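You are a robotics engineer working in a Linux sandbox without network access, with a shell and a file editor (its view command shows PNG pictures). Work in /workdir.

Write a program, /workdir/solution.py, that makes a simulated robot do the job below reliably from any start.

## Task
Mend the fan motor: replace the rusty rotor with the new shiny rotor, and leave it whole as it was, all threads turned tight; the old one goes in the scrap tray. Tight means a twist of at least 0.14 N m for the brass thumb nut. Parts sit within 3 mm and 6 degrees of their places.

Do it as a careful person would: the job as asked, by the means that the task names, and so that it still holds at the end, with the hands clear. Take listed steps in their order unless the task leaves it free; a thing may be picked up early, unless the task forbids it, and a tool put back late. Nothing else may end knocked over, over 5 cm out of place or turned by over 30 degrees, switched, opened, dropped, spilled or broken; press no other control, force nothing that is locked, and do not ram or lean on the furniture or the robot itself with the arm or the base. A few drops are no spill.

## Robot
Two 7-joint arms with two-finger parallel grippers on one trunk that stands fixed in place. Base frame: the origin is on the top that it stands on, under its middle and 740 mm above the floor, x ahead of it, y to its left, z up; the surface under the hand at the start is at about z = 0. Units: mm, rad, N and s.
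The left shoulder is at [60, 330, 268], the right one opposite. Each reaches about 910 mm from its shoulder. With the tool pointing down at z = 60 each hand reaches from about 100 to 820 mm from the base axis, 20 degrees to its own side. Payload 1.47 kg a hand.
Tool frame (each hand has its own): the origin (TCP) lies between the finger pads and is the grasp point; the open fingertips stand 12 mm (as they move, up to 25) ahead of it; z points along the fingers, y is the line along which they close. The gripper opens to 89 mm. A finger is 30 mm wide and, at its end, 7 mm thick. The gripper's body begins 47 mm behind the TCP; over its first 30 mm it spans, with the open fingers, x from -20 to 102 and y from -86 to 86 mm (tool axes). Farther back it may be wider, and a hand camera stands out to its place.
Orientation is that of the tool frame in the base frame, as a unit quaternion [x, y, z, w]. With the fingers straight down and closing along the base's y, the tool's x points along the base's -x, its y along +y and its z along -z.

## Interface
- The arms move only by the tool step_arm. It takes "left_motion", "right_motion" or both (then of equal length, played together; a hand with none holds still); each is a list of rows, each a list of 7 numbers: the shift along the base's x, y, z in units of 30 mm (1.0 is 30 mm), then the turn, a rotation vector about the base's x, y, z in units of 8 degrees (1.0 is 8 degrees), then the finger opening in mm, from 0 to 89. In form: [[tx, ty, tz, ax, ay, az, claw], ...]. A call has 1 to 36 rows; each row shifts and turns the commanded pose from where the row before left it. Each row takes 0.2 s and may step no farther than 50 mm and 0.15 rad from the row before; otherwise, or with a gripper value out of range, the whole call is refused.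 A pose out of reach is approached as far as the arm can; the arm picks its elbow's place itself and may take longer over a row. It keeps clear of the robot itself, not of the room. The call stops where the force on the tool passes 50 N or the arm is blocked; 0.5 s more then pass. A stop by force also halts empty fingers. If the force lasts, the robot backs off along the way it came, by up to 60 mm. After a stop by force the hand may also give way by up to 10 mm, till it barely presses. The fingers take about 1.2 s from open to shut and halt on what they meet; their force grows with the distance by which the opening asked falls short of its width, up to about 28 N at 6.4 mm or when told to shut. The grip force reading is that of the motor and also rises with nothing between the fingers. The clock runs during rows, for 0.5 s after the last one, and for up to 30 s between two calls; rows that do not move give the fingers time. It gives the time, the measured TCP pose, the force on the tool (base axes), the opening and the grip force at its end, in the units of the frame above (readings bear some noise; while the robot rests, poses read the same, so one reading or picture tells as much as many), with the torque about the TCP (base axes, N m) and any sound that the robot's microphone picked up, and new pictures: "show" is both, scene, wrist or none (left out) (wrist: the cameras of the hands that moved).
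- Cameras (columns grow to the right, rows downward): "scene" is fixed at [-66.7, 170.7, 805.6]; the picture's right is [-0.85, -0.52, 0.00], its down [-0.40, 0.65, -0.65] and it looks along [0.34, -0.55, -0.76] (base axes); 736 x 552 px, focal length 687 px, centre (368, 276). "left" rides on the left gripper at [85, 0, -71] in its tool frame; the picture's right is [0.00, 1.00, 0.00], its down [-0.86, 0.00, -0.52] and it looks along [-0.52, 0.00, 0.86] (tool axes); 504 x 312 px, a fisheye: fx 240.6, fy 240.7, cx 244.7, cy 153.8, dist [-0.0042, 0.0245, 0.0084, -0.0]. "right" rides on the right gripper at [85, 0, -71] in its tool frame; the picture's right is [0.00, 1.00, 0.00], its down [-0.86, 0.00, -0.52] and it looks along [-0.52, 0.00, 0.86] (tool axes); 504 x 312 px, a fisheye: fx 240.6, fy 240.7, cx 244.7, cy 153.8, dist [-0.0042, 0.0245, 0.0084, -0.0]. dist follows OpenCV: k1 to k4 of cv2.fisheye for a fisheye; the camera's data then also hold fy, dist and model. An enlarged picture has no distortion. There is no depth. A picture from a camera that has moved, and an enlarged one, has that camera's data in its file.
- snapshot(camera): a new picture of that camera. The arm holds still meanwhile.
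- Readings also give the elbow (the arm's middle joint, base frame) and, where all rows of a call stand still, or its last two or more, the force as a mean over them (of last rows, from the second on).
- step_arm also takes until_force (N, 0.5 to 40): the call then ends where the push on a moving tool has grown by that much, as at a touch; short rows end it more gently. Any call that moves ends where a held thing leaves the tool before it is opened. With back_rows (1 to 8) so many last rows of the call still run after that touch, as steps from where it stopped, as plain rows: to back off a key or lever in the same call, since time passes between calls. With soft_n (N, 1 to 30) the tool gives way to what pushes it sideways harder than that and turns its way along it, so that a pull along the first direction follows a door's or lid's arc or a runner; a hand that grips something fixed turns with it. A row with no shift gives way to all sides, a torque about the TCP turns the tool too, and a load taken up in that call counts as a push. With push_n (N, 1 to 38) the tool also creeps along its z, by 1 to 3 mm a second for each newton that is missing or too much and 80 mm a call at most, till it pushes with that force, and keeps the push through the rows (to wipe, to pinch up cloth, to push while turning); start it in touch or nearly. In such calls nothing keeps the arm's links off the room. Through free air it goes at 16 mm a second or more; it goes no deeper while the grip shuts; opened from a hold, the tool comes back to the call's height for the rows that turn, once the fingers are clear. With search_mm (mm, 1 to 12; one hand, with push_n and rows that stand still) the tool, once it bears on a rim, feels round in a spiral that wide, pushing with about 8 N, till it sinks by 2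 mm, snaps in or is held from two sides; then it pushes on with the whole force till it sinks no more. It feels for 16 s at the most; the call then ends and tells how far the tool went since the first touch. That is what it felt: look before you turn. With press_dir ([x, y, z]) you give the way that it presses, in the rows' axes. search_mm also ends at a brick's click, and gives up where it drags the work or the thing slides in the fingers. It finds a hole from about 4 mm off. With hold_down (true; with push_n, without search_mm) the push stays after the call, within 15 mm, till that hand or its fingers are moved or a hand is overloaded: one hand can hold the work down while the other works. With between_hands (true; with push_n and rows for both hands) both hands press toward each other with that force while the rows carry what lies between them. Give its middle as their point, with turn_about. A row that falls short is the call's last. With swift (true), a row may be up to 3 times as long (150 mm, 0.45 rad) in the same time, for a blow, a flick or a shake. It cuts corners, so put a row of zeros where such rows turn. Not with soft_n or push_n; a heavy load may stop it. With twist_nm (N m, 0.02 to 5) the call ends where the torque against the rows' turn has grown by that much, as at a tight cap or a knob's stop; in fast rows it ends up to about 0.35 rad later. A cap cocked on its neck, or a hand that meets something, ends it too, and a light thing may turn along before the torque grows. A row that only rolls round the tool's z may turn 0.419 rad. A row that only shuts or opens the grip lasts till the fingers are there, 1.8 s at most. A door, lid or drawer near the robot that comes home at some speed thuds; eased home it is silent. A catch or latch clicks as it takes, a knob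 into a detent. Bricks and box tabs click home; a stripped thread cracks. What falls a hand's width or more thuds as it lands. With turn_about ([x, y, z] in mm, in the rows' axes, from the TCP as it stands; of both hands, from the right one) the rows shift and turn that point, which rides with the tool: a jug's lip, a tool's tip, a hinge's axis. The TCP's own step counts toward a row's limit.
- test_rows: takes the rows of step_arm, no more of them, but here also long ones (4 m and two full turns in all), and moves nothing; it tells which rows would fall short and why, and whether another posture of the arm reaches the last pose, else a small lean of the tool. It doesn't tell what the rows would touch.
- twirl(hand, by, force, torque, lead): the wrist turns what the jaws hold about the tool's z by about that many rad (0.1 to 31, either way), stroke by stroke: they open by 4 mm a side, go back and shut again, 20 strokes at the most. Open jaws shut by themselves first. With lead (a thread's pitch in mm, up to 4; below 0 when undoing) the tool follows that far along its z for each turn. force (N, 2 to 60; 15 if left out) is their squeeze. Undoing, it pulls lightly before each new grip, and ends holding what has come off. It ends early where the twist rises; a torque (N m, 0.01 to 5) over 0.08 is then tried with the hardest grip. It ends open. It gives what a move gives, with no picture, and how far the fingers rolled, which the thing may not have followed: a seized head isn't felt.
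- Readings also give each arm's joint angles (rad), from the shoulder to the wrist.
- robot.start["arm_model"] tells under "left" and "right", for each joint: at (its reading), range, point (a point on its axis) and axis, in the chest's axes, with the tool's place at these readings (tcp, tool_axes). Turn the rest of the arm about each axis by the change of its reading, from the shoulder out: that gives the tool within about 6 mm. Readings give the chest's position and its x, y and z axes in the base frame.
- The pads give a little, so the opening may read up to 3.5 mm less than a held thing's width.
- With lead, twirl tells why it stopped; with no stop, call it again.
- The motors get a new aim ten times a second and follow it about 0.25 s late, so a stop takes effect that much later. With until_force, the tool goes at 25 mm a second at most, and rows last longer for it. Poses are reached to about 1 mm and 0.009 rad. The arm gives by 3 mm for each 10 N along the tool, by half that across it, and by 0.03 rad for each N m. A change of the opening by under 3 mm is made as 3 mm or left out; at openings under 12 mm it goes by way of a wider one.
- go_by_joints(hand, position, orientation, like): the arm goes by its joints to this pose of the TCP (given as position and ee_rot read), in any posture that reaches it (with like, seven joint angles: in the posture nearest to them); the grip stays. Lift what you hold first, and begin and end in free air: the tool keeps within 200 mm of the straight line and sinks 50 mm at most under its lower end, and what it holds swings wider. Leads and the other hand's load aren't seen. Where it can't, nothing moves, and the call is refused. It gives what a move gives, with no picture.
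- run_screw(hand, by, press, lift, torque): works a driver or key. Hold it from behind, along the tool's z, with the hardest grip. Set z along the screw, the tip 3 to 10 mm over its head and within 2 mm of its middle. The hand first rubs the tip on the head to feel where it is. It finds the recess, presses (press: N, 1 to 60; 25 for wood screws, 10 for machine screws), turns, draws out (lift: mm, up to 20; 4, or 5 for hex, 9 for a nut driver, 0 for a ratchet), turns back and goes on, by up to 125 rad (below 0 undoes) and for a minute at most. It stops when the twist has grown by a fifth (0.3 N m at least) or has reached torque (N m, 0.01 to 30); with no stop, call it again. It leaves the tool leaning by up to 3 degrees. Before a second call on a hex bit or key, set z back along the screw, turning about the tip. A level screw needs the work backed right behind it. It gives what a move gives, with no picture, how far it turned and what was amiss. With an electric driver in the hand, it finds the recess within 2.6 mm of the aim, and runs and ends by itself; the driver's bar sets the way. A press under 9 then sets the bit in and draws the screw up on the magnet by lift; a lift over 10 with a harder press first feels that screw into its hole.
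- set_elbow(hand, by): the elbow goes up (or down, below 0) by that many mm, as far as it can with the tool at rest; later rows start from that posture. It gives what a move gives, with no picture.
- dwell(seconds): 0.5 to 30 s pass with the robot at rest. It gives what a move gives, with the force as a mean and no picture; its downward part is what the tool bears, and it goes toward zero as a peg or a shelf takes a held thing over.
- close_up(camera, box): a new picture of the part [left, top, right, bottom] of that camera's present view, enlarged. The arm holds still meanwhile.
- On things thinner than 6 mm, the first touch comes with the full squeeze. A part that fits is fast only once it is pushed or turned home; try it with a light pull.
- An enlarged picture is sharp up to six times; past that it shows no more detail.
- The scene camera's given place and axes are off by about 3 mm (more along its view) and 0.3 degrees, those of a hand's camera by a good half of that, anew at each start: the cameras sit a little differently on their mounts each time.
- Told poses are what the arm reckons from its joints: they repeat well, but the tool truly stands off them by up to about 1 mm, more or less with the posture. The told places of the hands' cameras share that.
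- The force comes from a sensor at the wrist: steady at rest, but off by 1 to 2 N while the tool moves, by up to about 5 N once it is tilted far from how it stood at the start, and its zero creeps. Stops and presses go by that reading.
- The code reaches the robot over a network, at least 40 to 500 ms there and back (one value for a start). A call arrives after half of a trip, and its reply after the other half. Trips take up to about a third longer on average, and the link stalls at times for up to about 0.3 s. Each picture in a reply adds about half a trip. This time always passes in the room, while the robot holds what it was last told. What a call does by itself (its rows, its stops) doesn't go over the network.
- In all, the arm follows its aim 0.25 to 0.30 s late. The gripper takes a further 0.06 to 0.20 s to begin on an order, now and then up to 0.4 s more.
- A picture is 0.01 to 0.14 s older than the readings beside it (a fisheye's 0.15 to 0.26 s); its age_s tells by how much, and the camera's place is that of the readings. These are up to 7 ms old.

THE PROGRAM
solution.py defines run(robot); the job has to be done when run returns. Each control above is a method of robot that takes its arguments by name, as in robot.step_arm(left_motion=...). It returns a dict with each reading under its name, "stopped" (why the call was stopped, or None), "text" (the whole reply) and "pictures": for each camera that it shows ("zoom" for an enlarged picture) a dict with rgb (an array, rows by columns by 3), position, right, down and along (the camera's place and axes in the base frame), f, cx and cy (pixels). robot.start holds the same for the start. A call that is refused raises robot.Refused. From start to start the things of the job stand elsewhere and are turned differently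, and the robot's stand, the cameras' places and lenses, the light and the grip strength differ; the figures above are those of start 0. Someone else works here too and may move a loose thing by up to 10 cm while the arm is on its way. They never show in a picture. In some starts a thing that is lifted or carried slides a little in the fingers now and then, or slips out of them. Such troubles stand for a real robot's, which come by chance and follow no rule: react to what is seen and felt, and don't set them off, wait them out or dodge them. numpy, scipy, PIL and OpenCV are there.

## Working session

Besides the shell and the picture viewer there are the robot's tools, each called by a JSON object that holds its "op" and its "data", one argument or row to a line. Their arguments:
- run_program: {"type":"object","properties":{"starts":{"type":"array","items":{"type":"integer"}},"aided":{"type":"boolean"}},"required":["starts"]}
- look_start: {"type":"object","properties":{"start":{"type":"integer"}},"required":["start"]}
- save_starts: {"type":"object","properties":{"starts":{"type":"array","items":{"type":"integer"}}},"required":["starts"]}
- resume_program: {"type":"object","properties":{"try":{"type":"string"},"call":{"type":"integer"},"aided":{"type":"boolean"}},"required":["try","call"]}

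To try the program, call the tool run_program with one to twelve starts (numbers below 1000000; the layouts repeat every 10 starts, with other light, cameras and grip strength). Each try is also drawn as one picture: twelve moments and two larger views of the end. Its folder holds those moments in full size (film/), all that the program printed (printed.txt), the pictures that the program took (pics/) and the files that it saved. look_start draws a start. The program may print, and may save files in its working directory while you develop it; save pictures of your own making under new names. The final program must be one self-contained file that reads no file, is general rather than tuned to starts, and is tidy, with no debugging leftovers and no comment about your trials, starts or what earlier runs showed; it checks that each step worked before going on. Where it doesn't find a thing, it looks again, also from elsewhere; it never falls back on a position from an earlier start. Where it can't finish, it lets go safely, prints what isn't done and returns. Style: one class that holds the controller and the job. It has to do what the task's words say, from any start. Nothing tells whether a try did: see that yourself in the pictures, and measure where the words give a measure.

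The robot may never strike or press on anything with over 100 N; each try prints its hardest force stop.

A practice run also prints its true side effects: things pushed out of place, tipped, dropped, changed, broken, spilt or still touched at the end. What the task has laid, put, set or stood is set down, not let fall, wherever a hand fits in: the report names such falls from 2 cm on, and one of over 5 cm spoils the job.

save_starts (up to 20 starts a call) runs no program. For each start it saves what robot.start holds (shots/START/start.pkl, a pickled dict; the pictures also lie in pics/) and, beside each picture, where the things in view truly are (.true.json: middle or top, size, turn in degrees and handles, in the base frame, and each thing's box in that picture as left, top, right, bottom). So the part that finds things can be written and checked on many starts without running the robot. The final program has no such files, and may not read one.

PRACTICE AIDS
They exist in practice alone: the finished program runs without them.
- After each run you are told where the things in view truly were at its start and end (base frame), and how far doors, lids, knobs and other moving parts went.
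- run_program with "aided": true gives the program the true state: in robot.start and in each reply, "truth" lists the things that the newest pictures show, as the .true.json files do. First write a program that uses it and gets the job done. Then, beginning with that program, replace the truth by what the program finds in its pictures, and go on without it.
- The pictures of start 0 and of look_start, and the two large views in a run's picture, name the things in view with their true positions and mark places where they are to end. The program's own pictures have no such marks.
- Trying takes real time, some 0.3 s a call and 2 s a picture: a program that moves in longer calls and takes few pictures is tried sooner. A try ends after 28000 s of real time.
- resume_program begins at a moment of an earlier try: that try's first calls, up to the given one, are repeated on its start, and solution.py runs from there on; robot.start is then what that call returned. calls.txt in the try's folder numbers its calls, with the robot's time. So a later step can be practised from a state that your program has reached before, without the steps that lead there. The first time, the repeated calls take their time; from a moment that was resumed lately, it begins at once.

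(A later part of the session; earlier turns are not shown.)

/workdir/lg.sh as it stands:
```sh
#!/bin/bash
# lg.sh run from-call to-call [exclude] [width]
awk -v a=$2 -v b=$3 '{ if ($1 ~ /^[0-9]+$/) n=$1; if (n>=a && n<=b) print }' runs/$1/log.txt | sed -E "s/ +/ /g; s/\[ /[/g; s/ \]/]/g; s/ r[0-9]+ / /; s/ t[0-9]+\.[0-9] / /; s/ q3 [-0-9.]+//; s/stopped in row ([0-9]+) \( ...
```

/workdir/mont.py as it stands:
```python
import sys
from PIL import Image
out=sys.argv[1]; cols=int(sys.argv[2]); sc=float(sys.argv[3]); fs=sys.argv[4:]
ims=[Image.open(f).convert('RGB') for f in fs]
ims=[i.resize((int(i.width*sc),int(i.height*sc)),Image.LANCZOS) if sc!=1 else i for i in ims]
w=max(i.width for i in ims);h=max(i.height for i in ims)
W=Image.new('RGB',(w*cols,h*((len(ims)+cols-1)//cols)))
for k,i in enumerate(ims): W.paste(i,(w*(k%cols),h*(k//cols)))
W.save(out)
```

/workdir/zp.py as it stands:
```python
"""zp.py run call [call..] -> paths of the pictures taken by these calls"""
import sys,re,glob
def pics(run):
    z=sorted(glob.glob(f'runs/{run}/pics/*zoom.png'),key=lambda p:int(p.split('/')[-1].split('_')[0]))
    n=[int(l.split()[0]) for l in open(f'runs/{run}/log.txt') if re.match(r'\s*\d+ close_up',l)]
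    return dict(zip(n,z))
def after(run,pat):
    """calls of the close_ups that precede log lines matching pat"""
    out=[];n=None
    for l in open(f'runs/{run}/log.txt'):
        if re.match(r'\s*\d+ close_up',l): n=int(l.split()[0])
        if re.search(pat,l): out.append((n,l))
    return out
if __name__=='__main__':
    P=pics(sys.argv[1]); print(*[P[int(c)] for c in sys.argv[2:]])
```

```bash
cd /workdir && sed -n 900,1300p src/main.py
```

```text
            self.travel(place)
            self.roll_to(heading)
            self.reach(tcp + 45 * UP, pointing_down(heading), pace=35)
            if self.feel_down(tcp[2] - 15, 2.5) and self.pose()[0][2] < tcp[2] + 12:
                self.release()
                part.place[2] = place[2]
                return self.rise(self.TRAVEL_HEIGHT)
            self.clutter = np.vstack([self.clutter, at_height(place, 0)])
        raise RuntimeError(f'the {part.name} cannot be set down')

    def take_off(self, part):
        self.take_out(part)
        if not self.held:
            self.pick_up(part)
        self.put_aside(part)

    def sight_in_hand(self):
        """Measures how the held part is turned; gives how far it seems to have slid between the fingers."""
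        part, (here, facing) = self.held, self.pose()
        part.place = gripped = here + facing @ self.hold[0]
        part.rot = yawed(yaw_of(facing @ self.hold[1]))
        self.sight(part, 6)
        self.hold = self.hold[0], facing.T @ part.rot
        return apart(part.place, gripped)

    def square_cover(self, clear):
        """Turns the held cover so that its ears are over the studs, at this height of the hand or above it."""
        self.sight_in_hand()
        error, depth = wrap(yaw_of(self.seat_of(self.cover)[1] @ self.cover.rot.T), 60), clear - self.aim[0][2]
        if abs(error) > (3 if depth > 10 else 1):
            self.lift(max(depth, 0))
            self.play(self.roll_rows(error))

    def insert(self, part, seat, depths):
        """Lowers the held part toward a seat and lets go if it bears within depths over it; tells whether it did."""
        if part.shape is NUT and self.sight_in_hand() > 2:
            return False
        heading = yaw_of(self.seat_of(part)[1] @ self.hold[1].T) if part is self.cover else self.outward(seat)
        facing = pointing_down(heading)
        tcp, short = seat - facing @ self.hold[0], np.inf
        self.roll_to(heading)
        self.reach(at_height(tcp, self.TRAVEL_HEIGHT - 5), facing)
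        self.reach(tcp + (part.entry + 15) * UP)
        for width in (3, 3, 0) if part.shape is NUT else (3, 4, 6, 0):
            if part is self.cover:
                self.square_cover(tcp[2] + 18)
            self.feel_down(tcp[2] + depths[0] - 3, 4)
            short, before = self.pose()[0][2] - tcp[2], short
            if depths[0] < short < depths[1] and apart(self.pose()[0], tcp) < (4.5 if part.shape is NUT else 9):
                self.release()
                self.move(at_height(self.aim[0], self.LOOK_HEIGHT), pace=20)
                return True
            if short < depths[1] or not width:
                break
            if short > before - 1:
                self.lift(2)
                self.move(at_height(tcp, self.aim[0][2]), facing, until_force=6)
            self.play([self.row()] * 2, push_n=4, search_mm=width)
            self.move(self.aim[0] + 0.5 * UP)
        self.lift(part.entry + 15 - short)
        return False

    def is_seated(self, part):
        """Checks a part that is in the motor: the rotor by its height, the cover by its ears."""
        if part is self.new_rotor:
            raised = self.feel_shaft()
            return raised is not None and abs(raised) < 3
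        if part is self.cover:
            place, rot = part.place, part.rot = self.seat_of(part)
            return self.sight(part, 4) and apart(part.place, place) < 2.5 and abs(yaw_of(part.rot @ rot.T)) < 4
        return True

    def put_on(self, part):
        """Sets a part into its seat; a nut only onto the start of its thread."""
        for _ in range(5):
            if part.in_motor:
                self.take_off(part)
            self.pick_up(part)
            for _ in range(2):
                self.visit_motor()
                part.in_motor = self.insert(part, self.seat_of(part)[0], (2.5, 6.2) if part.shape is NUT else (-2, 8))
                if part.in_motor:
                    break
            else:
                self.put_aside(part)
            if part.in_motor and self.is_seated(part):
                return
        raise RuntimeError(f'the {part.name} does not go on')

    # ---- parts that have fallen

    def recover(self, part):
        """Frees the fingers after a slip, and notes where to look for the part first."""
        self.held, here = None, self.pose()[0]
        self.play([self.claw_row(part.opening), self.row()])
        self.straighten()
        part.in_motor = apart(here, self.seat_of(part)[0]) < 40
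        part.place, part.tilt, part.stray = at_height(here, self.floor_at(here)), 0, part.shape is NUT

    def straighten(self):
        """Takes the hand up, and out of any lean."""
        self.rise(self.TRAVEL_HEIGHT)
        self.move(self.aim[0], pointing_down(yaw_of(self.aim[1])))

    def first_feasible(self, part, grips, gaps):
        """The first of these grips that is in reach and untried, with the widest of these gaps round it; or None."""
        grips = [grip for grip in grips if not any(
            apart(grip[0], tcp) < 8 and angle_between(grip[1], facing) < 20 for tcp, facing in self.blocked)]
        for gap in gaps:
            for (tcp, facing, opening), room in zip(grips, self.hand_room(part, grips)):
                above, heading, outward = at_height(tcp, self.TRAVEL_HEIGHT), yaw_of(facing), self.outward(tcp)
                route = [(above, rot) for rot in (pointing_down(outward), pointing_down(heading), facing)]
                if room > gap and abs(wrap(heading - outward)) < 150 and self.in_reach([*route, (tcp, facing)]):
                    return tcp, facing, opening
        return None

    def hover(self, tcp, facing, opening):
        """Brings the hand from above to a little over a grip."""
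        self.claw = 0 if self.held else opening
        self.travel(tcp)
        self.roll_to(yaw_of(facing))
        self.reach(self.aim[0], facing)
        self.move(tcp + 45 * UP, until_force=8)

    def stray_grip(self, part, ways=None):
        """A grip across a stray part, or None; a way is a lean, a place along it and a twist."""
        twists = (0, 180) if part.tilt % 180 else sorted(range(-135, 136, 15), key=abs)
        depth, grips = min(part.radius - 2, 12), []
        for lean, along, twist in ways or product((0, -25), (0, 50) if part in self.rotors else (0,), twists):
            facing, x = pointing_down(yaw_of(part.rot) + twist, lean), 4 if lean else -7
            ahead = self.FINGERS + (depth + (15 - x) * facing[2, 0]) / facing[2, 2]
            grips.append((part.place + part.radius * UP + along * part.rot[:, 0] - facing @ (x, 0, ahead), facing,
                          part.opening if along else max(part.opening, 2.7 * part.radius)))
        return self.first_feasible(part, grips, (6, 0, -8, -22))

    def rescue(self, part):
        """Brings a stray nut or spacer a step nearer to standing upright in the open."""
        grip = self.stray_grip(part)
        for _ in range(3 if grip else 0):
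            self.hover(*grip)
            if not (grip := self.sight_stray(part, 8) and self.stray_grip(part)):
                break
            facing = grip[1]
            if not part.tilt and lean_of(facing) > -1 and part.place[2] in (0, REST_TOP):
                part.stray = False
                break
            if angle_between(facing, self.aim[1]) < 23 and self.close_on(part, grip):
                top_rises = part is self.spacer or part.tilt == 180 or facing[:, 0] @ part.rot[:, 0] > 0
                self.lay_down(part, min(lean_of(facing) + part.tilt * top_rises, 66))
                break
            self.straighten()
        self.straighten()

    def rescue_rotor(self, rotor):
        """Lays a stray rotor down level; from there the shiny one is taken by its shaft and stood on its foot."""
        level = rotor is self.new_rotor and rotor.spot is not None and apart(rotor.place, rotor.spot) < 20
        raising = level and self.stray_grip(rotor, [(-25, 50, 0)])
        if not (grip := raising or self.stray_grip(rotor)):
            return
        self.hover(*grip)
        if self.close_on(rotor, grip) and raising:
            rotor.tilt, rotor.spot = 0, None
            self.lay_down(rotor, 65, rotor.radius - ROTOR_CORE)
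            rotor.stray = False
        elif self.held:
            self.lay_down(rotor, lean_of(grip[1]), rotor.height / 2 - ROTOR_CORE)
            rotor.spot = rotor.place
        self.straighten()

    def lay_down(self, part, lean, along=0):
        """Lets the held part down with the hand leaned: the rusty rotor in the tray, any other on a free spot.

        The point that lies this far along the part from its thickest disc comes over the spot.
        """
        thickest = self.hold[0] + part.radius * self.hold[1][:, 2]
        point, opening = thickest + along * self.hold[1][:, 0], int(self.reading('opening')) + 15
        self.lift(25)
        self.straighten()
        if part is self.old_rotor:
            self.visit_tray()
            plans = [(at_height(self.tray[0], TRAY_FLOOR), pointing_down(yaw_of(self.tray[1]) + flip, lean))
                     for flip in (0, 180)]
        else:
            plans = [(spot, pointing_down(self.outward(spot) + side * twist, lean))
                     for spot, twist, side in product(self.free_spots(part)[::5], (90, 110, 70, 130, 50), (1, -1))]
        grips = [(spot + part.radius * UP - facing @ point, facing, opening) for spot, facing in plans]
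        if not (grip := self.first_feasible(part, grips, (10, 0, -15))):
            raise RuntimeError(f'there is no room to lay the {part.name} down')
        self.hover(*grip)
        self.feel_down(grip[0][2] - 6, 2.5)
        self.release()
        place = grip[0] + grip[1] @ thickest
        part.place = at_height(place, self.floor_at(place))

    # ---- the nuts

    def stroke_range(self, nut):
        """How far the hand can roll to either side at the nut."""
        tcp, middle = nut.place + nut.grip * UP, self.outward(nut.place)
        for half in (140, 120, 100, 80, 60):
            if self.in_reach([(tcp, pointing_down(middle + twist)) for twist in (0, -half, 0, half)]):
                return half
        raise RuntimeError(f'the hand cannot turn at the {nut.name}')

    def grip_on_stud(self, nut, height, way):
        """Grips a nut that sits this high over its seat, ready to turn it that way; gives the stroke, or 0."""
        nut.place = on_stud = self.seat_of(nut)[0] + height * UP
        self.claw = nut.opening
        self.reach(at_height(on_stud, self.LOOK_HEIGHT), pointing_down(self.outward(on_stud)), pace=25)
        half = self.stroke_range(nut)
        if not self.sight(nut, 4):
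            return 0
        if nut.handled and apart(nut.place, on_stud) > 1.5:
            nut.place = on_stud
        self.remember_seat(nut)
        self.roll_to(self.outward(nut.place) - way * half)
        self.tare()
        return 2 * way * half * self.close_on(nut)

    def stroke(self, nut, degrees, **guards):
        """Turns the nut, leading it along its thread; tells whether the turn was stopped."""
        lead = self.PITCH * degrees / 360 + np.sign(degrees) * self.PRELOAD
        self.held = nut
        return self.play([self.claw_row(0), self.row(lead * UP), *self.roll_rows(degrees), self.row()], **guards)

    def regrip(self, nut, twist):
        """Lets go of the nut, gives way to the side that it pushed to, and rolls to this twist of the wrist."""
        side_force = at_height(self.load(), 0)
        if np.linalg.norm(side_force) > 4:
            nut.place = nut.place + 0.2 * side_force
        self.held, shift = None, nut.place + nut.grip * UP - self.aim[0]
        self.play([self.claw_row(nut.opening - 2), self.row(shift), *self.roll_rows(twist - self.twist())])
        self.tare()

    def unscrew(self, nut):
        """Turns a nut till it no longer holds the hand down, and lifts it off, if it is on its stud."""
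        for _ in range(3):
            self.visit_motor()
            degrees = self.grip_on_stud(nut, 3 * nut.handled, 1)
            if degrees:
                break
        else:
            return
        for _ in range(int(11 * 360 / degrees)):
            self.stroke(nut, degrees)
            nut.place = nut.place + self.PITCH * degrees / 360 * UP
            if self.load()[2] > -1.6 and not self.move(self.aim[0] + 14 * UP, pace=3, until_force=5):
                return
            self.regrip(nut, -degrees / 2)
        raise RuntimeError(f'the {nut.name} does not come off')

    def run_down(self, nut):
        """Turns a nut down from the start of its thread; tells whether it went all the way and is tight."""
        degrees, turns = self.grip_on_stud(nut, nut.place[2] - NUT_SEAT, -1), 0
        for _ in range(int(13 * 360 / -degrees) if degrees else 0):
            stopped = self.stroke(nut, degrees, twist_nm=0.12)
            gain = (-degrees / 2 - self.twist()) / 360
            turns += gain
            nut.place[2] = max(nut.place[2] - self.PITCH * gain, NUT_SEAT + 1)
            if stopped and turns > 4 and self.tighten(nut):
                return True
            self.regrip(nut, -degrees / 2)
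        return False

    def tighten(self, nut):
        """Turns a seated nut on in small steps; tells whether it took well over the twist asked for."""
        self.regrip(nut, 45)
        self.play([self.claw_row(0), self.row()])
        twists = [0]
        while len(twists) < 20 and sorted(twists)[-2:][0] < 1.6 * self.TIGHT:
            self.play(self.roll_rows(-4), twist_nm=0.35)
            twists.append(self.load()[5])
        self.play([self.claw_row(nut.opening), self.row()])
        return sorted(twists)[-2] > 1.3 * self.TIGHT

    def screw_on(self, nut):
        for _ in range(3):
            self.put_on(nut)
            tight = self.run_down(nut)
            self.move(at_height(self.aim[0], self.LOOK_HEIGHT), pace=20)
            if tight:
                return
        raise RuntimeError(f'the {nut.name} does not get tight')

    # ---- the rusty rotor

    def stand_in_tray(self, rotor):
        """Sets the foot of the held rotor down at one end of the tray, a little aslant; gives the way that it leans."""
        place, rot = self.tray
        plans = [(sign * rot[:, 0], yaw_of(rot) + flip) for sign in (1, -1) for flip in (0, 180)]
        for way, heading in sorted(plans, key=lambda plan: abs(wrap(plan[1] - self.outward(place)))):
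            facing = turn(np.cross(UP, way) * np.radians(10)) @ pointing_down(heading)
            start, end = place - 60 * way + TRAY_FLOOR * UP - rotor.grip * facing[:, 2], place + 55 * way + 45 * UP
            route = [at_height(start, 200), start, end, at_height(end, 200)]
            if self.in_reach([(self.aim[0], pointing_down(heading)), *((point, facing) for point in route)]):
                self.roll_to(heading)
                self.reach(route[0], facing, pace=20)
                self.reach(start + 45 * UP, pace=25)
                if not self.feel_down(start[2] - 20, 1.5) or self.aim[0][2] > start[2] + 20:
                    raise RuntimeError('the floor of the tray is not where it should be')
                return way
        raise RuntimeError('the tray is out of reach')

    def lean_over(self, way):
        """Leads the top of the standing rotor down an arc, so that it pivots in the pads till it lies on its core."""
        length, lean = self.aim[0][2] - TRAY_FLOOR - 7, np.radians(np.arange(4, 81, 4))
        sin, cos = np.sin(lean), np.cos(lean)
        path = (np.outer(length * sin - np.interp(lean, (1, 1.4), (0, 12)), way)
                + np.outer(np.maximum(length * cos + 4 * sin, (length - 21) * cos + 22 * sin), UP))
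        path += self.aim[0] - path[0]
        for _ in range(6):
            ahead = path[np.argmin(np.linalg.norm(path - self.aim[0], axis=1)) + 1:]
            if not self.play([self.row(shift) for shift in np.diff([self.aim[0], *ahead], axis=0)], until_force=12):
                return
            path += 3 * way + UP

    def shows_in_tray(self, rotor):
        """Tells whether the rusty rotor is to be seen in the tray."""
        self.visit_tray()
        for twist in (0, 60, -60):
            self.roll_to(self.outward(self.tray[0]) + twist)
            place, _, score = search(self.look(self.tray[0], 220), LYING_ROTOR, self.tray[0], 80, 2, range(0, 180, 10))
            if score > 0.35 and outside(self.tray, TRAY_HALF, place) < 0:
                rotor.place, rotor.tilt = place, 90
                return True
        return False

    def scrap(self, rotor):
        """Lays the rotor in the tray, from the motor or from wherever it has fallen."""
        rotor.seat = self.new_rotor.seat = at_height(self.cover.seat[0], ROTOR_SEAT), np.eye(3)
        self.take_out(rotor)
        for _ in range(6):
            if not self.held:
                if not self.locate(rotor):
                    break
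                if rotor.spot is not None and outside(self.tray, TRAY_HALF, rotor.place) < 0:
                    return
                self.try_to_take(rotor)
            if self.held:
                self.visit_tray()
                self.lean_over(self.stand_in_tray(rotor))
                self.release()
                self.move(at_height(self.aim[0], 200), pace=25)
                rotor.spot = rotor.place = at_height(self.tray[0], TRAY_FLOOR)
            if rotor.spot is not None and self.shows_in_tray(rotor):
                return
        if not self.shows_in_tray(rotor):
            raise RuntimeError(f'the {rotor.name} does not get into the tray')

    # ---- the whole job

    def persist(self, step, part):
        """Runs a step, and takes it up again whenever the part slips out of the fingers."""
        for _ in range(8):
            try:
                return step(part)
            except InterruptedError as slip:
                print(slip)
                self.recover(part)
        raise RuntimeError(f'the {part.name} keeps slipping out of the fingers')

    def let_go(self):
        """Sets down what the hand still holds, where it is if it can go nowhere else, and takes the hand away."""
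        with suppress(*self.troubles):
            if self.held and not self.held.stray:
                self.put_aside(self.held)
        with suppress(*self.troubles):
            if self.held:
                self.feel_down(self.FINGERS + 2, 3)
                self.release()
        self.held = None
        self.play([self.claw_row(max(self.claw, self.cover.opening)), self.row()])
        self.rise(self.TRAVEL_HEIGHT)

    def run(self):
        steps = [('take off', self.take_off, part) for part in (*self.nuts, self.cover, self.spacer)]
        steps += [('scrap', self.scrap, self.old_rotor)]
        steps += [('fit', self.put_on, part) for part in (self.new_rotor, self.spacer, self.cover)]
        steps += [('screw on', self.screw_on, nut) for nut in reversed(self.nuts)]
        try:
            self.survey()
            self.calibrate()
            self.study_rest()
            self.plan_spots()
            while steps:
                self.persist(*steps[0][1:])
                del steps[0]
        except self.troubles as trouble:
            print(f'Stopped: {trouble}. Not done:', ', '.join(f'{verb} the {part.name}' for verb, _, part in steps))
        self.let_go()


def run(robot):
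    FanMotorJob(robot).run()
```

```bash
cd /workdir && cat src/dev.py; for r in 80 85 83 67; do ./ev.sh 031_start$r | cut -c1-900; cat runs/031_start$r/printed.txt | tail -3; done
```

```text
# ======================= development wrapper (never in the final file) =======================
import functools, traceback, time as _time, pickle as _pickle
np.set_printoptions(precision=2, suppress=True, linewidth=250)
_LOG = open('log.txt', 'w', buffering=1)
def _w(*a): print(*a, file=_LOG)
def _f(x):
    if isinstance(x, SimpleNamespace): return getattr(x, 'name', 'view')
    if isinstance(x, np.ndarray):
        if x.shape == (3, 3): return 'yaw%.1f/tilt%.1f' % (yaw_of(x), np.degrees(np.arccos(min(1, abs(x[2, 2])))))
        return str(x) if x.size < 8 else 'arr%d' % len(x)
    if isinstance(x, (tuple, list)): return '(' + ' '.join(_f(v) for v in x) + ')' if len(x) < 8 else 'list%d' % len(x)
    if isinstance(x, (float, np.floating)): return '%.2f' % x
    return str(x)[:40]
class _Proxy:
    def __init__(s, robot):
        s.r = robot; s.start = robot.start; s.Refused = robot.Refused; s.n = 0; s.truth = {}; s.job = None; s.t0 = _time.time()
        s.note_truth(robot.start)
    def note_truth(s, r):
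        seen = {}
        for t in r.get('truth') or []:
            if 'centre' in t and t['name'] not in ('blue work t-shirt',):
                seen.setdefault(t['name'], []).append((*[int(v) for v in t['centre']], int(t.get('yaw', 0)), t.get('tilt')))
        for k, v in seen.items():
            if not set(v) <= set(s.truth.get(k, [])):
                _w('        T', k, ' '.join(str(x).replace(' ', '') for x in v)); s.truth[k] = v
    def __getattr__(s, name):
        def call(**kw):
            try: r = getattr(s.r, name)(**kw)
            except s.Refused as e:
                _w('      REFUSED', name, str(e)[:300]); raise
            s.n += 1; h = s.job.hand
            extra = {k: v for k, v in kw.items() if k in ('until_force', 'twist_nm', 'push_n', 'search_mm', 'box', 'by')}
            rows = kw.get(h + '_motion')
            if name == 'test_rows': _w('   %3d test' % s.n, r['text'][:160].replace('\n', ' '))
            elif name == 'dwell': pass
            elif name in ('snapshot', 'close_up'): _w('   %3d' % s.n, name, kw.get('box', ''))
            else:
                R = Rotation.from_quat(r[h + '_ee_rot']).as_matrix()
                txt = [l for l in r['text'].split('\n') if not l.startswith(('left_', 'right_', 'chest', 't:', 'stops so far', 'truth')) and l.strip() and 'joints allow' not in l]
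                _w('   %3d %s%s t%.1f r%.0f' % (s.n, name[:4], len(rows) if rows else '', r['t'], _time.time() - s.t0), np.array(r[h + '_position']), _f(R), 'F', np.array(r[h + '_contact_force']), 'T', np.array(r[h + '_ft_torque']), 'op', r[h + '_opening'], r[h + '_grip_force'], 'q3 %.2f' % r[h + '_joint angles'][2], extra or '', ' | '.join(txt)[:330])
            s.note_truth(r)
            return r
        return call
def _trace(fn, name, skip=0, enter=False):
    @functools.wraps(fn)
    def g(*a, **k):
        if enter: _w('==', name, *[_f(x) for x in a[skip:]])
        out = fn(*a, **k)
        if out is not None: _w('      ->', name, *([] if enter else [_f(x) for x in a[skip:][:3]]), '=>', _f(out))
        return out
    return g
_search0 = search; _search1 = _trace(search, 'search', 1)
import sys as _sys
def search(*a, **k): return (_search0 if _sys._getframe(1).f_code.co_name == '<genexpr>' else _search1)(*a, **k)
_best0 = best_of
def best_of(ms):
    ms = list(ms); b = _best0(ms)
    _w('      -> best', _f(b), {t: round(max(m[2] for m in ms if m[3] == t), 2) for t in {m[3] for m in ms}} if len(b) > 3 else '')
    return b
fit = _trace(fit, 'fit', 1)
for _n in ('sight_stray rescue stray_grip lay_down rescue_rotor stand_in_socket shows_in_tray try_to_take take_out hover feel_shaft sight_in_hand square_cover is_seated stand_in_tray lean_over let_go visit_tray locate fetch insert put_on run_down take_off cover_is_on plan_spots grip_on_stud choose_heading survey calibrate study_rest choose_spot sight close_on release take_from_motor pick_up put_aside check_in_hand lower_into put_in_motor stroke_range unscrew screw_on tighten scrap visit_motor visit_rest recover'.split()):
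    if hasattr(FanMotorJob, _n): setattr(FanMotorJob, _n, _trace(getattr(FanMotorJob, _n), _n, 1, True))
_note = FanMotorJob.note
def _note2(self, reply, aim=None):
    try: _note(self, reply, aim)
    finally:
        if aim is not None: _E.write('%d %s\n' % (self.robot.n, ' '.join('%.2f' % v for v in (*(self.pose()[0] - aim[0]), *np.degrees(rotvec_of(self.pose()[1] @ aim[1].T))))))
        if self.held is not None and self.hold is not None:
            here, facing = self.pose(); p = here + facing @ self.hold[0]
            key = {'nut': 'brass thumb nut', 'cover': 'motor end cover', 'spacer': 'nylon spacer'}.get(self.held.name.split()[-1], self.held.name)
            ts = [t for t in reply.get('truth') or [] if t['name'] == key and 'centre' in t]
            if ts:
                t = min(ts, key=lambda t: np.linalg.norm(np.array(t['centre']) - p))
                _H.write('%d %s %s tilt %s\n' % (self.robot.n, self.held.name, np.round(facing.T @ (np.array(t['centre']) - p) + [0, 0, self.held.height / 2], 1), t.get('tilt')))
FanMotorJob.note = _note2
_E = open('err.txt', 'w', buffering=1); _H = open('hold.txt', 'w', buffering=1)
import copy as _copy
_STATES = {}; _RESUME = None
def _keep(name):
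    fn = getattr(FanMotorJob, name)
    def g(self, *a, **k):
        _STATES.setdefault((self.robot.n, name, a[0].name if a else ''), _pickle.dumps({k_: v for k_, v in vars(self).items() if k_ not in ('robot', 'reply', 'troubles')}))
        return fn(self, *a, **k)
    setattr(FanMotorJob, name, g)
for _n in 'take_off put_aside scrap put_on pick_up insert run_down recover'.split(): _keep(_n)
def _slim(start):
    return {k: ({c: {**p, 'rgb': np.zeros(p['rgb'].shape, np.uint8)} for c, p in v.items()} if k == 'pictures' else v) for k, v in start.items() if k != 'truth'}
def run(robot):
    p = _Proxy(robot); p.job = FanMotorJob(p)
    if _RESUME:
        import base64, zlib
        _, p.n, state, p.start = min(_pickle.loads(zlib.decompress(base64.b64decode(_RESUME))), key=lambda e: abs(e[0] - robot.start['t']))
        vars(p.job).update(_pickle.loads(state)); p.job.troubles = RuntimeError, InterruptedError, p.Refused
        fresh = FanMotorJob(p)
        for a, b in zip(p.job.parts, fresh.parts):
            for k, v in vars(b).items():
                if k not in ('place', 'rot', 'seat', 'spot', 'in_motor', 'handled', 'tilt', 'stray') or not hasattr(a, k): setattr(a, k, v)
    try: p.job.run()
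    except Exception:
        _w(traceback.format_exc()); print(traceback.format_exc().strip().split('\n')[-1])
    print('calls', p.n, 't', p.job.reply['t'], 'real', round(_time.time() - p.t0))
    _pickle.dump((_STATES, _slim(p.start)), open('states.pkl', 'wb'))
031_start80 51:SLIP first nut | 53:heard: thud | 54:heard: thud | 60:sight-(first nut 4) | 68:sight-(first nut 4) | 76:sight-(first nut 4) | 80:sight-(first nut 12) | 81:sight_stray-() | 87:sight-(first nut 12) | 88:sight_stray-() | 97:sight-(first nut 12) | 98:sight_stray-() | 125:locate-()
the first nut slipped out of the fingers
Stopped: the first nut is not to be seen. Not done: take off the first nut, take off the second nut, take off the cover, take off the spacer, scrap the rusty rotor, fit the shiny rotor, fit the spacer, fit the cover, screw on the second nut, screw on the first nut
calls 126 t 174.8 real 457
031_start85 215:close_on-(spacer) | 227:close_on-(spacer) | 239:close_on-(spacer) | 251:close_on-(spacer) | 263:close_on-(spacer) | 275:close_on-(spacer) | 287:close_on-(spacer) | 299:close_on-(spacer) | 311:close_on-(spacer) | 323:close_on-(spacer)
Stopped: the spacer cannot be picked up. Not done: fit the spacer, fit the cover, screw on the second nut, screw on the first nut
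calls 325 t 568.4 real 1295
031_start83 2:short | 235:sight-(cover 5) | 239:sight-(cover 12) | 247:sight-(cover 12) | 269:HOLD cover [1.2, -0.1, -0.3] t4 | 272:sight-(cover 6) | 274:spiral | 277:sight-(cover 6) | 279:HOLD cover [1.7, 0.4, -1.2] t4 | 281:spiral | 313:spiral
calls 404 t 725.8 real 1951
031_start67 12:short | 181:HOLD shiny rotor [-0.4, 0.3, 2.8] t1 | 184:HOLD shiny rotor [0.6, -0.3, 2.6] t1 | 229:SLIP cover | 235:sight-(cover 12) | 243:sight-(cover 12) | 289:HOLD second nut [-0.5, 0.3, 3.3] t0 | 292:insert-(second nut [) | 293:HOLD second nut [-0.7, -0.2, 3.4] t0 | 296:insert-(second nut [) | 301:HOLD second nut [-0.4, -0.0, 3.2] t0
the cover slipped out of the fingers
calls 424 t 782.3 real 2006
```

```bash
cd /workdir && ./lg.sh 031_start80 48 66 '^$' 220; echo; ./lg.sh 031_start85 186 215 '^$' 200
```

```text
 48 step14 [209.1 -239.8 148.2] yaw-109.3/tilt0.1 F [0.1 0.3 0.] T [-0.06 0.01 0.] op 30.4 0.1 
 49 step15 [209.4 -240.2 150.4] yaw170.9/tilt0.5 F [-0.2 -0.1 -0.5] T [-0.01 0.03 0.] op 22.0 27.8 
 T nut (209,-240,129,-11,0) (206,-336,122,-92,0)
 50 step5 [209.5 -240.5 164.] yaw170.9/tilt0.5 F [-0.1 0.2 -0.7] T [-0.03 -0.01 0.] op 22.0 27.5 uf5 
 T nut (209,-240,143,-11,0) (206,-336,122,-92,0)
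== put_aside first nut
== visit_rest
 51 step4 [208.7 -240.5 278.2] yaw170.9/tilt0.5 F [0.3 0.1 0.] T [-0.02 0.05 0.01] op 0.0 20.0 stopped in row 4 (right hand): the held thing left the tool; the commanded pose is now the measured one
 T nut (191,-240,111,61,81) (206,-336,122,-92,0)
== recover first nut
 52 step2 [208.8 -240.4 278.1] yaw170.9/tilt0.5 F [0.4 0.2 0.1] T [-0.03 0.06 0.01] op 31.9 0.0 
 T nut (-48,-61,11,129,94) (206,-336,122,-92,0)
 53 step1 [208.9 -240.4 278.] yaw170.9/tilt0.2 F [0.1 0.3 0.1] T [-0.05 0.01 0.01] op 31.9 0.1 heard: thud
 T nut (-179,-28,-486,-49,69) (206,-336,122,-92,0)
== take_off first nut
== take_out first nut
== unscrew first nut
== visit_motor
 54 go_b [206.5 -287.8 280.1] yaw16.0/tilt0.2 F [0.1 0.2 0.] T [-0.02 0.03 0.01] op 31.9 0.0 heard: thud, thud, thud
 T nut (-181,135,-729,-85,90) (206,-336,122,-92,0)
 T nut (-179,118,-729,95,90) (206,-336,122,-92,0)
 56 close_up [173, 10, 313, 150]
 -> fit arr42 [206.62 -287.65 0.] yaw87.9 => ([206.83 -287.55 0.] yaw88.0 [1.27 1.06 -2.27 -0. -0. -0.] 0.71)
== grip_on_stud first nut 3 1
 57 step4 [208.6 -239.6 196.5] yaw31.3/tilt0.2 F [-0.3 0. 0.1] T [0. -0.03 0.] op 31.9 0.0 
== stroke_range first nut
 58 test every row is in reach
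 -> stroke_range => 140
== sight first nut 4
 60 close_up [202, 115, 286, 199]
 -> search arr42 [209.4 -239.81 118.] 4 => ([213.4 -237.41 118.] yaw0.0 0.16)
 -> fit arr42 [213.4 -237.41 118.] yaw0.0 => ([213.86 -237.25 118.] yaw0.0 [1.27 1.06 -2.27 -0. -0. -0.] 0.07)
 -> sight => False
 -> grip_on_stud => 0
== visit_motor
 61 step3 [209.5 -239.7 280.1] yaw31.3/tilt0.2 F [-0.2 0. -0.2] T [0. -0.02 0.01] op 31.9 0.1 
 62 go_b [206.5 -287.6 279.8] yaw16.0/tilt0.5 F [0. 0.1 0.3] T [-0.01 0. 0.01] op 31.9 0.0 
 64 close_up [174, 10, 315, 150]
 -> fit arr42 [206.83 -287.55 0.] yaw88.0 => ([207.04 -287.42 0.] yaw88.1 [1.27 1.06 -2.27 -0. -0. -0.] 0.76)
== grip_on_stud first nut 3 1
 65 step4 [209.6 -239.4 196.8] yaw31.2/tilt0.6 F [-0.1 0. 0.1] T [-0.01 0. 0.] op 31.9 0.1 
== stroke_range first nut
 66 test every row is in reach
 -> stroke_range => 140
== sight first nut 4

 186 close_up [197, 80, 285, 168]
 -> search arr40 [256.86 -68.87 12.] 5 => ([256.86 -68.87 12.] yaw0.0 0.93)
 -> fit arr40 [256.86 -68.87 12.] yaw0.0 => ([257.01 -68.95 12.] yaw0.0 [2.29 2.26 -1.47 -0. 0. -0.] 0.93)
 -> sight => True
== close_on shiny rotor
 187 step1 [256.3 -69.7 177.6] yaw53.3/tilt0.1 F [0. -0.1 0.2] T [0.03 0.02 0.01] op 25.2 0.0 
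 188 step2 [256.6 -69.6 127.8] yaw53.3/tilt0.1 F [0.3 0.2 0.] T [-0.01 0.06 0.02] op 25.2 0.1 uf4 
 189 step2 [256.6 -69.6 127.6] yaw53.3/tilt0.1 F [0.1 0. -0.2] T [-0.01 0.03 0.02] op 7.5 28.2 
 -> close_on => True
 190 step1 [257.3 -70. 152.7] yaw53.2/tilt0.2 F [0.2 -0.1 -2.8] T [0.04 0.04 0.02] op 7.5 28.1 uf9 
 T shiny rotor (257,-70,100,-70,0)
== visit_motor
 191 step4 [256.9 -69.8 279.9] yaw53.3/tilt0.1 F [-0.1 -0.1 -2.9] T [0.03 0.01 0.01] op 7.5 27.9 
 T shiny rotor (257,-70,227,-70,0)
 192 go_b [209.8 -259.5 280.1] yaw25.2/tilt0.1 F [0.3 -0.3 -2.6] T [0.06 0.06 0.01] op 7.5 27.7 
 T shiny rotor (210,-259,227,-98,1)
 194 close_up [173, 10, 313, 150]
 -> fit arr42 [210.16 -259.61 0.] yaw88.3 => ([209.96 -259.5 0.] yaw88.3 [2.29 2.26 -1.47 -0. 0. -0.] 0.76)
== insert shiny rotor [210.4 -259.6 40.] (-2 8)
 195 step1 [210.5 -260.4 274.6] yaw25.3/tilt0.1 F [0. -0.4 -2.6] T [0.07 0.03 0.01] op 7.5 27.8 
 T shiny rotor (211,-260,222,-98,1)
 196 step2 [210.4 -260. 225.7] yaw25.3/tilt0.1 F [-0.2 -0.1 -2.7] T [0.02 0. 0.01] op 7.5 28.2 
 T shiny rotor (211,-260,173,-98,1)
 197 step20 [210.7 -260.1 155.4] yaw25.3 F [0. 0. -2.4] T [0.01 0.03 0.02] op 7.5 27.2 uf4 TOUCH20
 T shiny rotor (210,-260,103,-99,0)
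== release
 198 step2 [210.7 -260.1 155.3] yaw25.3 F [0.2 -0.2 0.] T [0.04 0.05 0.02] op 25.2 0.1 
 199 step3 [210.6 -260.1 197.6] yaw25.3/tilt0.1 F [0. 0. 0.1] T [0.02 0.02 0.01] op 25.2 0.0 
 -> insert => True
== is_seated shiny rotor
== feel_shaft
 200 step1 [209.8 -260. 220.4] yaw25.3/tilt0.1 F [0.4 0.1 0.1] T [0. 0.07 0.] op 25.2 0.0 
 201 step1 [209.7 -259.4 220.3] yaw25.1 F [0.2 0. 0.3] T [0.02 0.05 0.01] op 0.0 21.2 
 202 step10 [210.8 -259. 189.4] yaw25.1/tilt0.1 F [0.4 -0.1 0.4] T [0.02 0.07 0.01] op 0.0 21.4 uf3 TOUCH10
 T shiny rotor (210,-260,102,-99,0)
 203 step1 [209.1 -260. 220.1] yaw25.1/tilt0.1 F [0.4 -0.1 0.3] T [0.03 0.07 0.] op 0.0 21.4 
 T shiny rotor (210,-260,103,-99,0)
 -> feel_shaft => -1.00
 -> is_seated => True
== put_on spacer
== pick_up spacer
== locate spacer
 204 step2 [209.1 -259.8 280.] yaw25.1/tilt0.1 F [0.1 -0.1 0.1] T [0.04 0.03 0.] op 0.0 21.4 
 205 go_b [170.3 29.1 280.] yaw72.9/tilt0.2 F [0.1 -0.1 0.1] T [0.03 0.04 0.01] op 0.0 21.7 
== sight spacer 12
 207 close_up [200, 41, 284, 125]
 -> search arr36 [170.1 29.34 10.] 12 => ([169.3 29.34 10.] yaw91.5 0.94)
 -> fit arr36 [169.3 29.34 10.] yaw91.5 => ([169.72 29.57 10.] yaw91.5 [2.29 2.26 -1.47 -0. 0. -0.] 0.78)
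 -> sight => True
 -> locate => True
== try_to_take spacer
== choose_heading spacer [169.72 29.57 10.] 15
== choose_heading spacer [169.72 29.57 10.] 6
 208 test every row is in reach
 -> choose_heading => 28.03
 209 step2 [170.5 28.9 279.9] yaw28.0/tilt0.2 F [0.1 -0.1 0.2] T [0.03 0.03 0.02] op 28.1 0.0 
 210 step2 [169.4 29.6 196.7] yaw28.2/tilt0.2 F [0.4 -0.1 0.1] T [0.03 0.07 0.01] op 28.1 0.1 
 211 step3 [169.7 30.6 66.3] yaw28.2/tilt0.2 F [0. -0.1 0.1] T [0.02 0.02 0.01] op 28.1 0.1 uf5 
 T cover (157,-22,31,-45,0)
== sight spacer 5
 213 close_up [200, 135, 284, 219]
 -> search arr36 [169.72 29.57 10.] 5 => ([170.52 29.57 10.] yaw91.5 0.96)
 -> fit arr36 [170.52 29.57 10.] yaw91.5 => ([170.17 29.74 10.] yaw91.5 [2.29 2.26 -1.47 -0. 0. -0.] 0.78)
 -> sight => True
== close_on spacer
 214 step1 [169.6 30.5 66.5] yaw28.2/tilt0.2 F [0. 0. 0.1] T [0.01 0.01 0.01] op 28.1 0.2 
 215 step1 [169.9 30. 60.3] yaw28.2/tilt0.1 F [0. -0.2 0.9] T [-0.01 0.04 0.01] op 28.1 0.2 uf4 TOUCH1
 T cover (157,-21,31,-45,0)
 -> close_on => False
== locate spacer
```

```bash
cd /workdir && grep -n -E "T (motor end cover|nylon spacer)|choose_spot|== (put_aside|take_off|put_on)" runs/031_start85/log.txt | cut -c1-150 | head -70; python zp.py 031_start85 207 213; ls runs/031_start85 runs/031_start85/film
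```

```text
3:        T motor end cover (210,-261,111,-92,0)
42:== choose_spot cover
46:      -> choose_spot => 70.91
47:== choose_spot spacer
54:      -> choose_spot => 28.01
55:== choose_spot first nut
61:      -> choose_spot => 195.10
62:== choose_spot second nut
69:      -> choose_spot => -34.51
70:== take_off first nut
97:        T motor end cover (210,-260,111,-92,0)
106:        T motor end cover (210,-260,111,-91,0)
113:        T motor end cover (210,-260,111,-92,0)
138:== put_aside first nut
147:== choose_spot first nut
151:      -> choose_spot => 195.10
163:== take_off second nut
213:== put_aside second nut
214:== choose_spot second nut
225:      -> choose_spot => -169.51
239:== take_off cover
258:        T motor end cover (210,-260,173,-92,0)
259:== put_aside cover
262:        T motor end cover (210,-260,247,-92,0)
264:        T motor end cover (186,-35,246,-51,0)
265:        T motor end cover (186,-36,246,-51,0)
268:== choose_spot cover
272:      -> choose_spot => 70.91
274:        T motor end cover (150,-70,247,-46,0)
276:        T motor end cover (150,-71,77,-46,0)
278:        T motor end cover (150,-69,31,-46,0)
281:        T motor end cover (151,-69,31,-46,0)
283:== take_off spacer
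289:        T nylon spacer (210,-260,103,-92,0)
301:        T nylon spacer (211,-260,103,-92,0)
304:        T nylon spacer (211,-260,177,-92,0)
305:== put_aside spacer
308:        T nylon spacer (210,-260,256,-92,0)
310:        T nylon spacer (186,-35,256,-50,0)
311:        T nylon spacer (187,-36,256,-50,0)
314:== choose_spot spacer
318:      -> choose_spot => 28.01
320:        T nylon spacer (170,31,256,-44,0)
322:        T nylon spacer (170,30,256,-88,0)
324:        T nylon spacer (170,29,62,-88,0)
326:        T nylon spacer (170,29,18,-88,0)
388:== put_on shiny rotor
446:== put_on spacer
465:        T motor end cover (157,-22,31,-45,0)
474:        T motor end cover (157,-21,31,-45,0)
553:        T nylon spacer (170,30,18,-88,0)
554:        T motor end cover (157,-21,31,-46,0)
633:        T motor end cover (157,-20,31,-46,0)
runs/031_start85/pics/243_zoom.png runs/031_start85/pics/250_zoom.png
runs/031_start85:
calls.txt
err.txt
film
film.png
hold.txt
log.txt
pics
printed.txt
solution.py
states.pkl

runs/031_start85/film:
00_0s.png
01_24s.png
02_51s.png
03_82s.png
04_110s.png
05_139s.png
06_180s.png
07_233s.png
08_291s.png
09_370s.png
10_461s.png
11_568s.png
```

```bash
cd /workdir && sed -n 326,392p runs/031_start85/log.txt | grep -E "T |==" | cut -c1-120 | head -50; sed -n 392,446p runs/031_start85/log.txt | grep -E "T " | cut -c1-120; python mont.py tmp/a.png 3 0.8 runs/031_start85/pics/243_zoom.png runs/031_start85/pics/250_zoom.png runs/031_start85/film/10_461s.png
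```

```text
        T nylon spacer (170,29,18,-88,0)
== release
   147 step2 t292.9 r820 [170.   29.3  42. ] yaw28.1/tilt0.2 F [ 0.1  0.  -0.2] T [0.   0.03 0.01] op 27.6 0.2 q3 0.15  
   148 step7 t295.0 r824 [170.5  29.  279.8] yaw28.2/tilt0.2 F [ 0.3 -0.2 -0.6] T [0.03 0.06 0.  ] op 27.6 0.1 q3 0.16  
== scrap rusty rotor
== take_out rusty rotor
== take_from_motor rusty rotor
== visit_motor
   149 go_b t296.9 r827 [ 209.1 -259.6  279.7] yaw25.2/tilt0.1 F [-0.4 -0.1  0. ] T [ 0.03 -0.03  0.02] op 27.6 0.0 q3 -
   152 step2 t299.9 r833 [ 211.3 -259.6  197.5] yaw25.2/tilt0.3 F [-0.1 -0.3  0. ] T [0.05 0.01 0.01] op 24.7 0.1 q3 -0.
== close_on rusty rotor
   153 step1 t300.8 r834 [ 211.2 -259.6  197.5] yaw25.2/tilt0.2 F [ 0.  -0.2 -0.2] T [0.03 0.02 0.01] op 24.7 0.1 q3 -0.
   154 step1 t303.3 r838 [ 211.4 -259.8  155.2] yaw25.2/tilt0.2 F [-0.1 -0.3  0.3] T [ 0.05 -0.01  0.01] op 24.7 0.1 q3 
   155 step2 t305.1 r841 [ 211.3 -259.8  155.3] yaw25.2/tilt0.1 F [-0.1  0.1  0.3] T [ 0.01 -0.02  0.  ] op 7.5 28.1 q3 
   156 step2 t308.3 r849 [ 211.1 -259.9  216. ] yaw25.2/tilt0.2 F [ 0.  -0.4 -3. ] T [0.07 0.01 0.  ] op 7.5 27.5 q3 0.0
        T rusty rotor (210,-260,163,-92,0)
== visit_tray
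   157 step2 t309.4 r851 [ 210.7 -260.   280.5] yaw25.2/tilt0.2 F [ 0.   0.  -2.9] T [0.01 0.   0.  ] op 7.5 28.0 q3 0.0
        T rusty rotor (210,-260,228,-92,0)
   158 go_b t311.9 r856 [ 259.8 -556.6  279.6] yaw-48.5/tilt0.1 F [ 0.2 -0.3 -2.8] T [0.06 0.04 0.02] op 7.5 27.7 q3 0.0
        T rusty rotor (259,-556,227,-166,0)
        T rusty rotor (260,-555,227,-166,1)
        T rusty rotor (260,-555,227,-166,0)
   162 go_b t315.0 r865 [ 253.  -563.5  279.9] yaw-50.6/tilt0.1 F [ 0.4 -0.1 -2.6] T [0.02 0.07 0.01] op 7.5 27.9 q3 -0.
        T rusty rotor (253,-563,227,-168,0)
== stand_in_tray rusty rotor
   166 step2 t318.0 r872 [ 252.6 -563.7  279.9] yaw-85.9/tilt0.1 F [ 0.3 -0.3 -2.5] T [0.05 0.05 0.01] op 7.5 28.3 q3 0.
        T rusty rotor (253,-563,227,157,0)
   167 step5 t319.8 r875 [ 254.9 -604.2  200.1] yaw-85.9/tilt10.1 F [ 0.  -0.2 -2.6] T [0.09 0.02 0.01] op 7.5 27.8 q3 0
        T rusty rotor (255,-612,148,157,10)
   168 step2 t321.0 r878 [ 254.4 -604.   162.5] yaw-85.9/tilt10.1 F [-0.1 -0.2 -2.8] T [0.07 0.   0.02] op 7.5 27.8 q3 0
        T rusty rotor (255,-612,110,157,10)
   169 step17 t324.5 r885 [ 254.8 -604.5  118.4] yaw-85.9/tilt9.9 F [-0.1 -0.1 -1.9] T [0.08 0.05 0.01] op 7.5 27.5 q3 0
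        T rusty rotor (255,-612,66,157,10)
== lean_over [-0.07  1.    0.  ]
   170 step19 t330.3 r898 [ 248.9 -517.2   48.7] yaw-85.9/tilt10.3 F [0.  1.3 3.7] T [-0.09  0.1  -0.02] op 7.5 27.8 q3 
        T rusty rotor (251,-551,26,-176,89)
== release
   171 step2 t332.6 r902 [ 248.8 -517.3   48.8] yaw-85.9/tilt10.2 F [ 0.2 -0.2  0.3] T [0.06 0.04 0.01] op 25.2 0.0 q3 0
        T rusty rotor (251,-550,26,-175,90)
   172 step7 t334.8 r905 [ 248.9 -517.6  201.2] yaw-85.8/tilt10.2 F [ 0.  -0.3  0.3] T [0.05 0.01 0.02] op 25.2 0.0 q3 0
== shows_in_tray rusty rotor
== visit_tray
   173 step3 t336.2 r907 [ 248.6 -517.5  280.5] yaw-85.9/tilt10.1 F [ 0.2 -0.3  0.3] T [0.06 0.04 0.01] op 25.2 0.0 q3 0
   174 go_b t338.0 r909 [ 252.1 -564.5  280.3] yaw-50.4/tilt0.3 F [ 0.2 -0.1  0.1] T [0.02 0.05 0.01] op 25.2 0.0 q3 -0.
== put_on shiny rotor
== pick_up shiny rotor
== locate shiny rotor
   178 go_b t342.5 r917 [ 210.1 -259.7  279.5] yaw25.1/tilt0.1 F [ 0.2 -0.1 -0.2] T [0.03 0.04 0.02] op 25.2 0.1 q3 -0.0
   179 go_b t344.2 r920 [255.9 -67.  279.7] yaw53.2/tilt0.3 F [ 0.2 -0.2  0.1] T [0.05 0.04 0.02] op 25.2 0.0 q3 0.02  
   179 go_b t344.2 r920 [255.9 -67.  279.7] yaw53.2/tilt0.3 F [ 0.2 -0.2  0.1] T [0.05 0.04 0.02] op 25.2 0.0 q3 0.02  
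   183 step2 t347.4 r926 [256.2 -69.6 197.2] yaw53.3/tilt0.0 F [ 0.1 -0.2 -0.1] T [0.04 0.04 0.02] op 25.2 0.0 q3 0.03  
   184 step1 t349.0 r927 [256.3 -69.7 177.6] yaw53.3/tilt0.1 F [-0.1  0.1 -0.2] T [0.   0.   0.01] op 25.2 0.2 q3 0.04 {
   187 step1 t351.6 r932 [256.3 -69.7 177.6] yaw53.3/tilt0.1 F [ 0.  -0.1  0.2] T [0.03 0.02 0.01] op 25.2 0.0 q3 0.04  
   188 step2 t354.4 r935 [256.6 -69.6 127.8] yaw53.3/tilt0.1 F [0.3 0.2 0. ] T [-0.01  0.06  0.02] op 25.2 0.1 q3 0.04 {
   189 step2 t356.1 r940 [256.6 -69.6 127.6] yaw53.3/tilt0.1 F [ 0.1  0.  -0.2] T [-0.01  0.03  0.02] op 7.5 28.2 q3 0.0
   190 step1 t357.9 r944 [257.3 -70.  152.7] yaw53.2/tilt0.2 F [ 0.2 -0.1 -2.8] T [0.04 0.04 0.02] op 7.5 28.1 q3 0.04 {
        T shiny rotor (257,-70,100,-70,0)
   191 step4 t359.5 r947 [256.9 -69.8 279.9] yaw53.3/tilt0.1 F [-0.1 -0.1 -2.9] T [0.03 0.01 0.01] op 7.5 27.9 q3 0.02  
        T shiny rotor (257,-70,227,-70,0)
   192 go_b t361.2 r951 [ 209.8 -259.5  280.1] yaw25.2/tilt0.1 F [ 0.3 -0.3 -2.6] T [0.06 0.06 0.01] op 7.5 27.7 q3 -0.0
        T shiny rotor (210,-259,227,-98,1)
   195 step1 t363.9 r957 [ 210.5 -260.4  274.6] yaw25.3/tilt0.1 F [ 0.  -0.4 -2.6] T [0.07 0.03 0.01] op 7.5 27.8 q3 -0.
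        T shiny rotor (211,-260,222,-98,1)
   196 step2 t365.1 r959 [ 210.4 -260.   225.7] yaw25.3/tilt0.1 F [-0.2 -0.1 -2.7] T [0.02 0.   0.01] op 7.5 28.2 q3 -0.
        T shiny rotor (211,-260,173,-98,1)
   197 step20 t370.0 r968 [ 210.7 -260.1  155.4] yaw25.3/tilt0.0 F [ 0.   0.  -2.4] T [0.01 0.03 0.02] op 7.5 27.2 q3 -0
        T shiny rotor (210,-260,103,-99,0)
   198 step2 t371.6 r971 [ 210.7 -260.1  155.3] yaw25.3/tilt0.0 F [ 0.2 -0.2  0. ] T [0.04 0.05 0.02] op 25.2 0.1 q3 -0.
   199 step3 t373.0 r972 [ 210.6 -260.1  197.6] yaw25.3/tilt0.1 F [0.  0.  0.1] T [0.02 0.02 0.01] op 25.2 0.0 q3 0.00  
   200 step1 t374.0 r974 [ 209.8 -260.   220.4] yaw25.3/tilt0.1 F [0.4 0.1 0.1] T [0.   0.07 0.  ] op 25.2 0.0 q3 0.00  
   201 step1 t375.6 r976 [ 209.7 -259.4  220.3] yaw25.1/tilt0.0 F [0.2 0.  0.3] T [0.02 0.05 0.01] op 0.0 21.2 q3 0.00  
   202 step10 t378.5 r982 [ 210.8 -259.   189.4] yaw25.1/tilt0.1 F [ 0.4 -0.1  0.4] T [0.02 0.07 0.01] op 0.0 21.4 q3 0.
        T shiny rotor (210,-260,102,-99,0)
   203 step1 t379.5 r985 [ 209.1 -260.   220.1] yaw25.1/tilt0.1 F [ 0.4 -0.1  0.3] T [0.03 0.07 0.  ] op 0.0 21.4 q3 0.0
        T shiny rotor (210,-260,103,-99,0)
```

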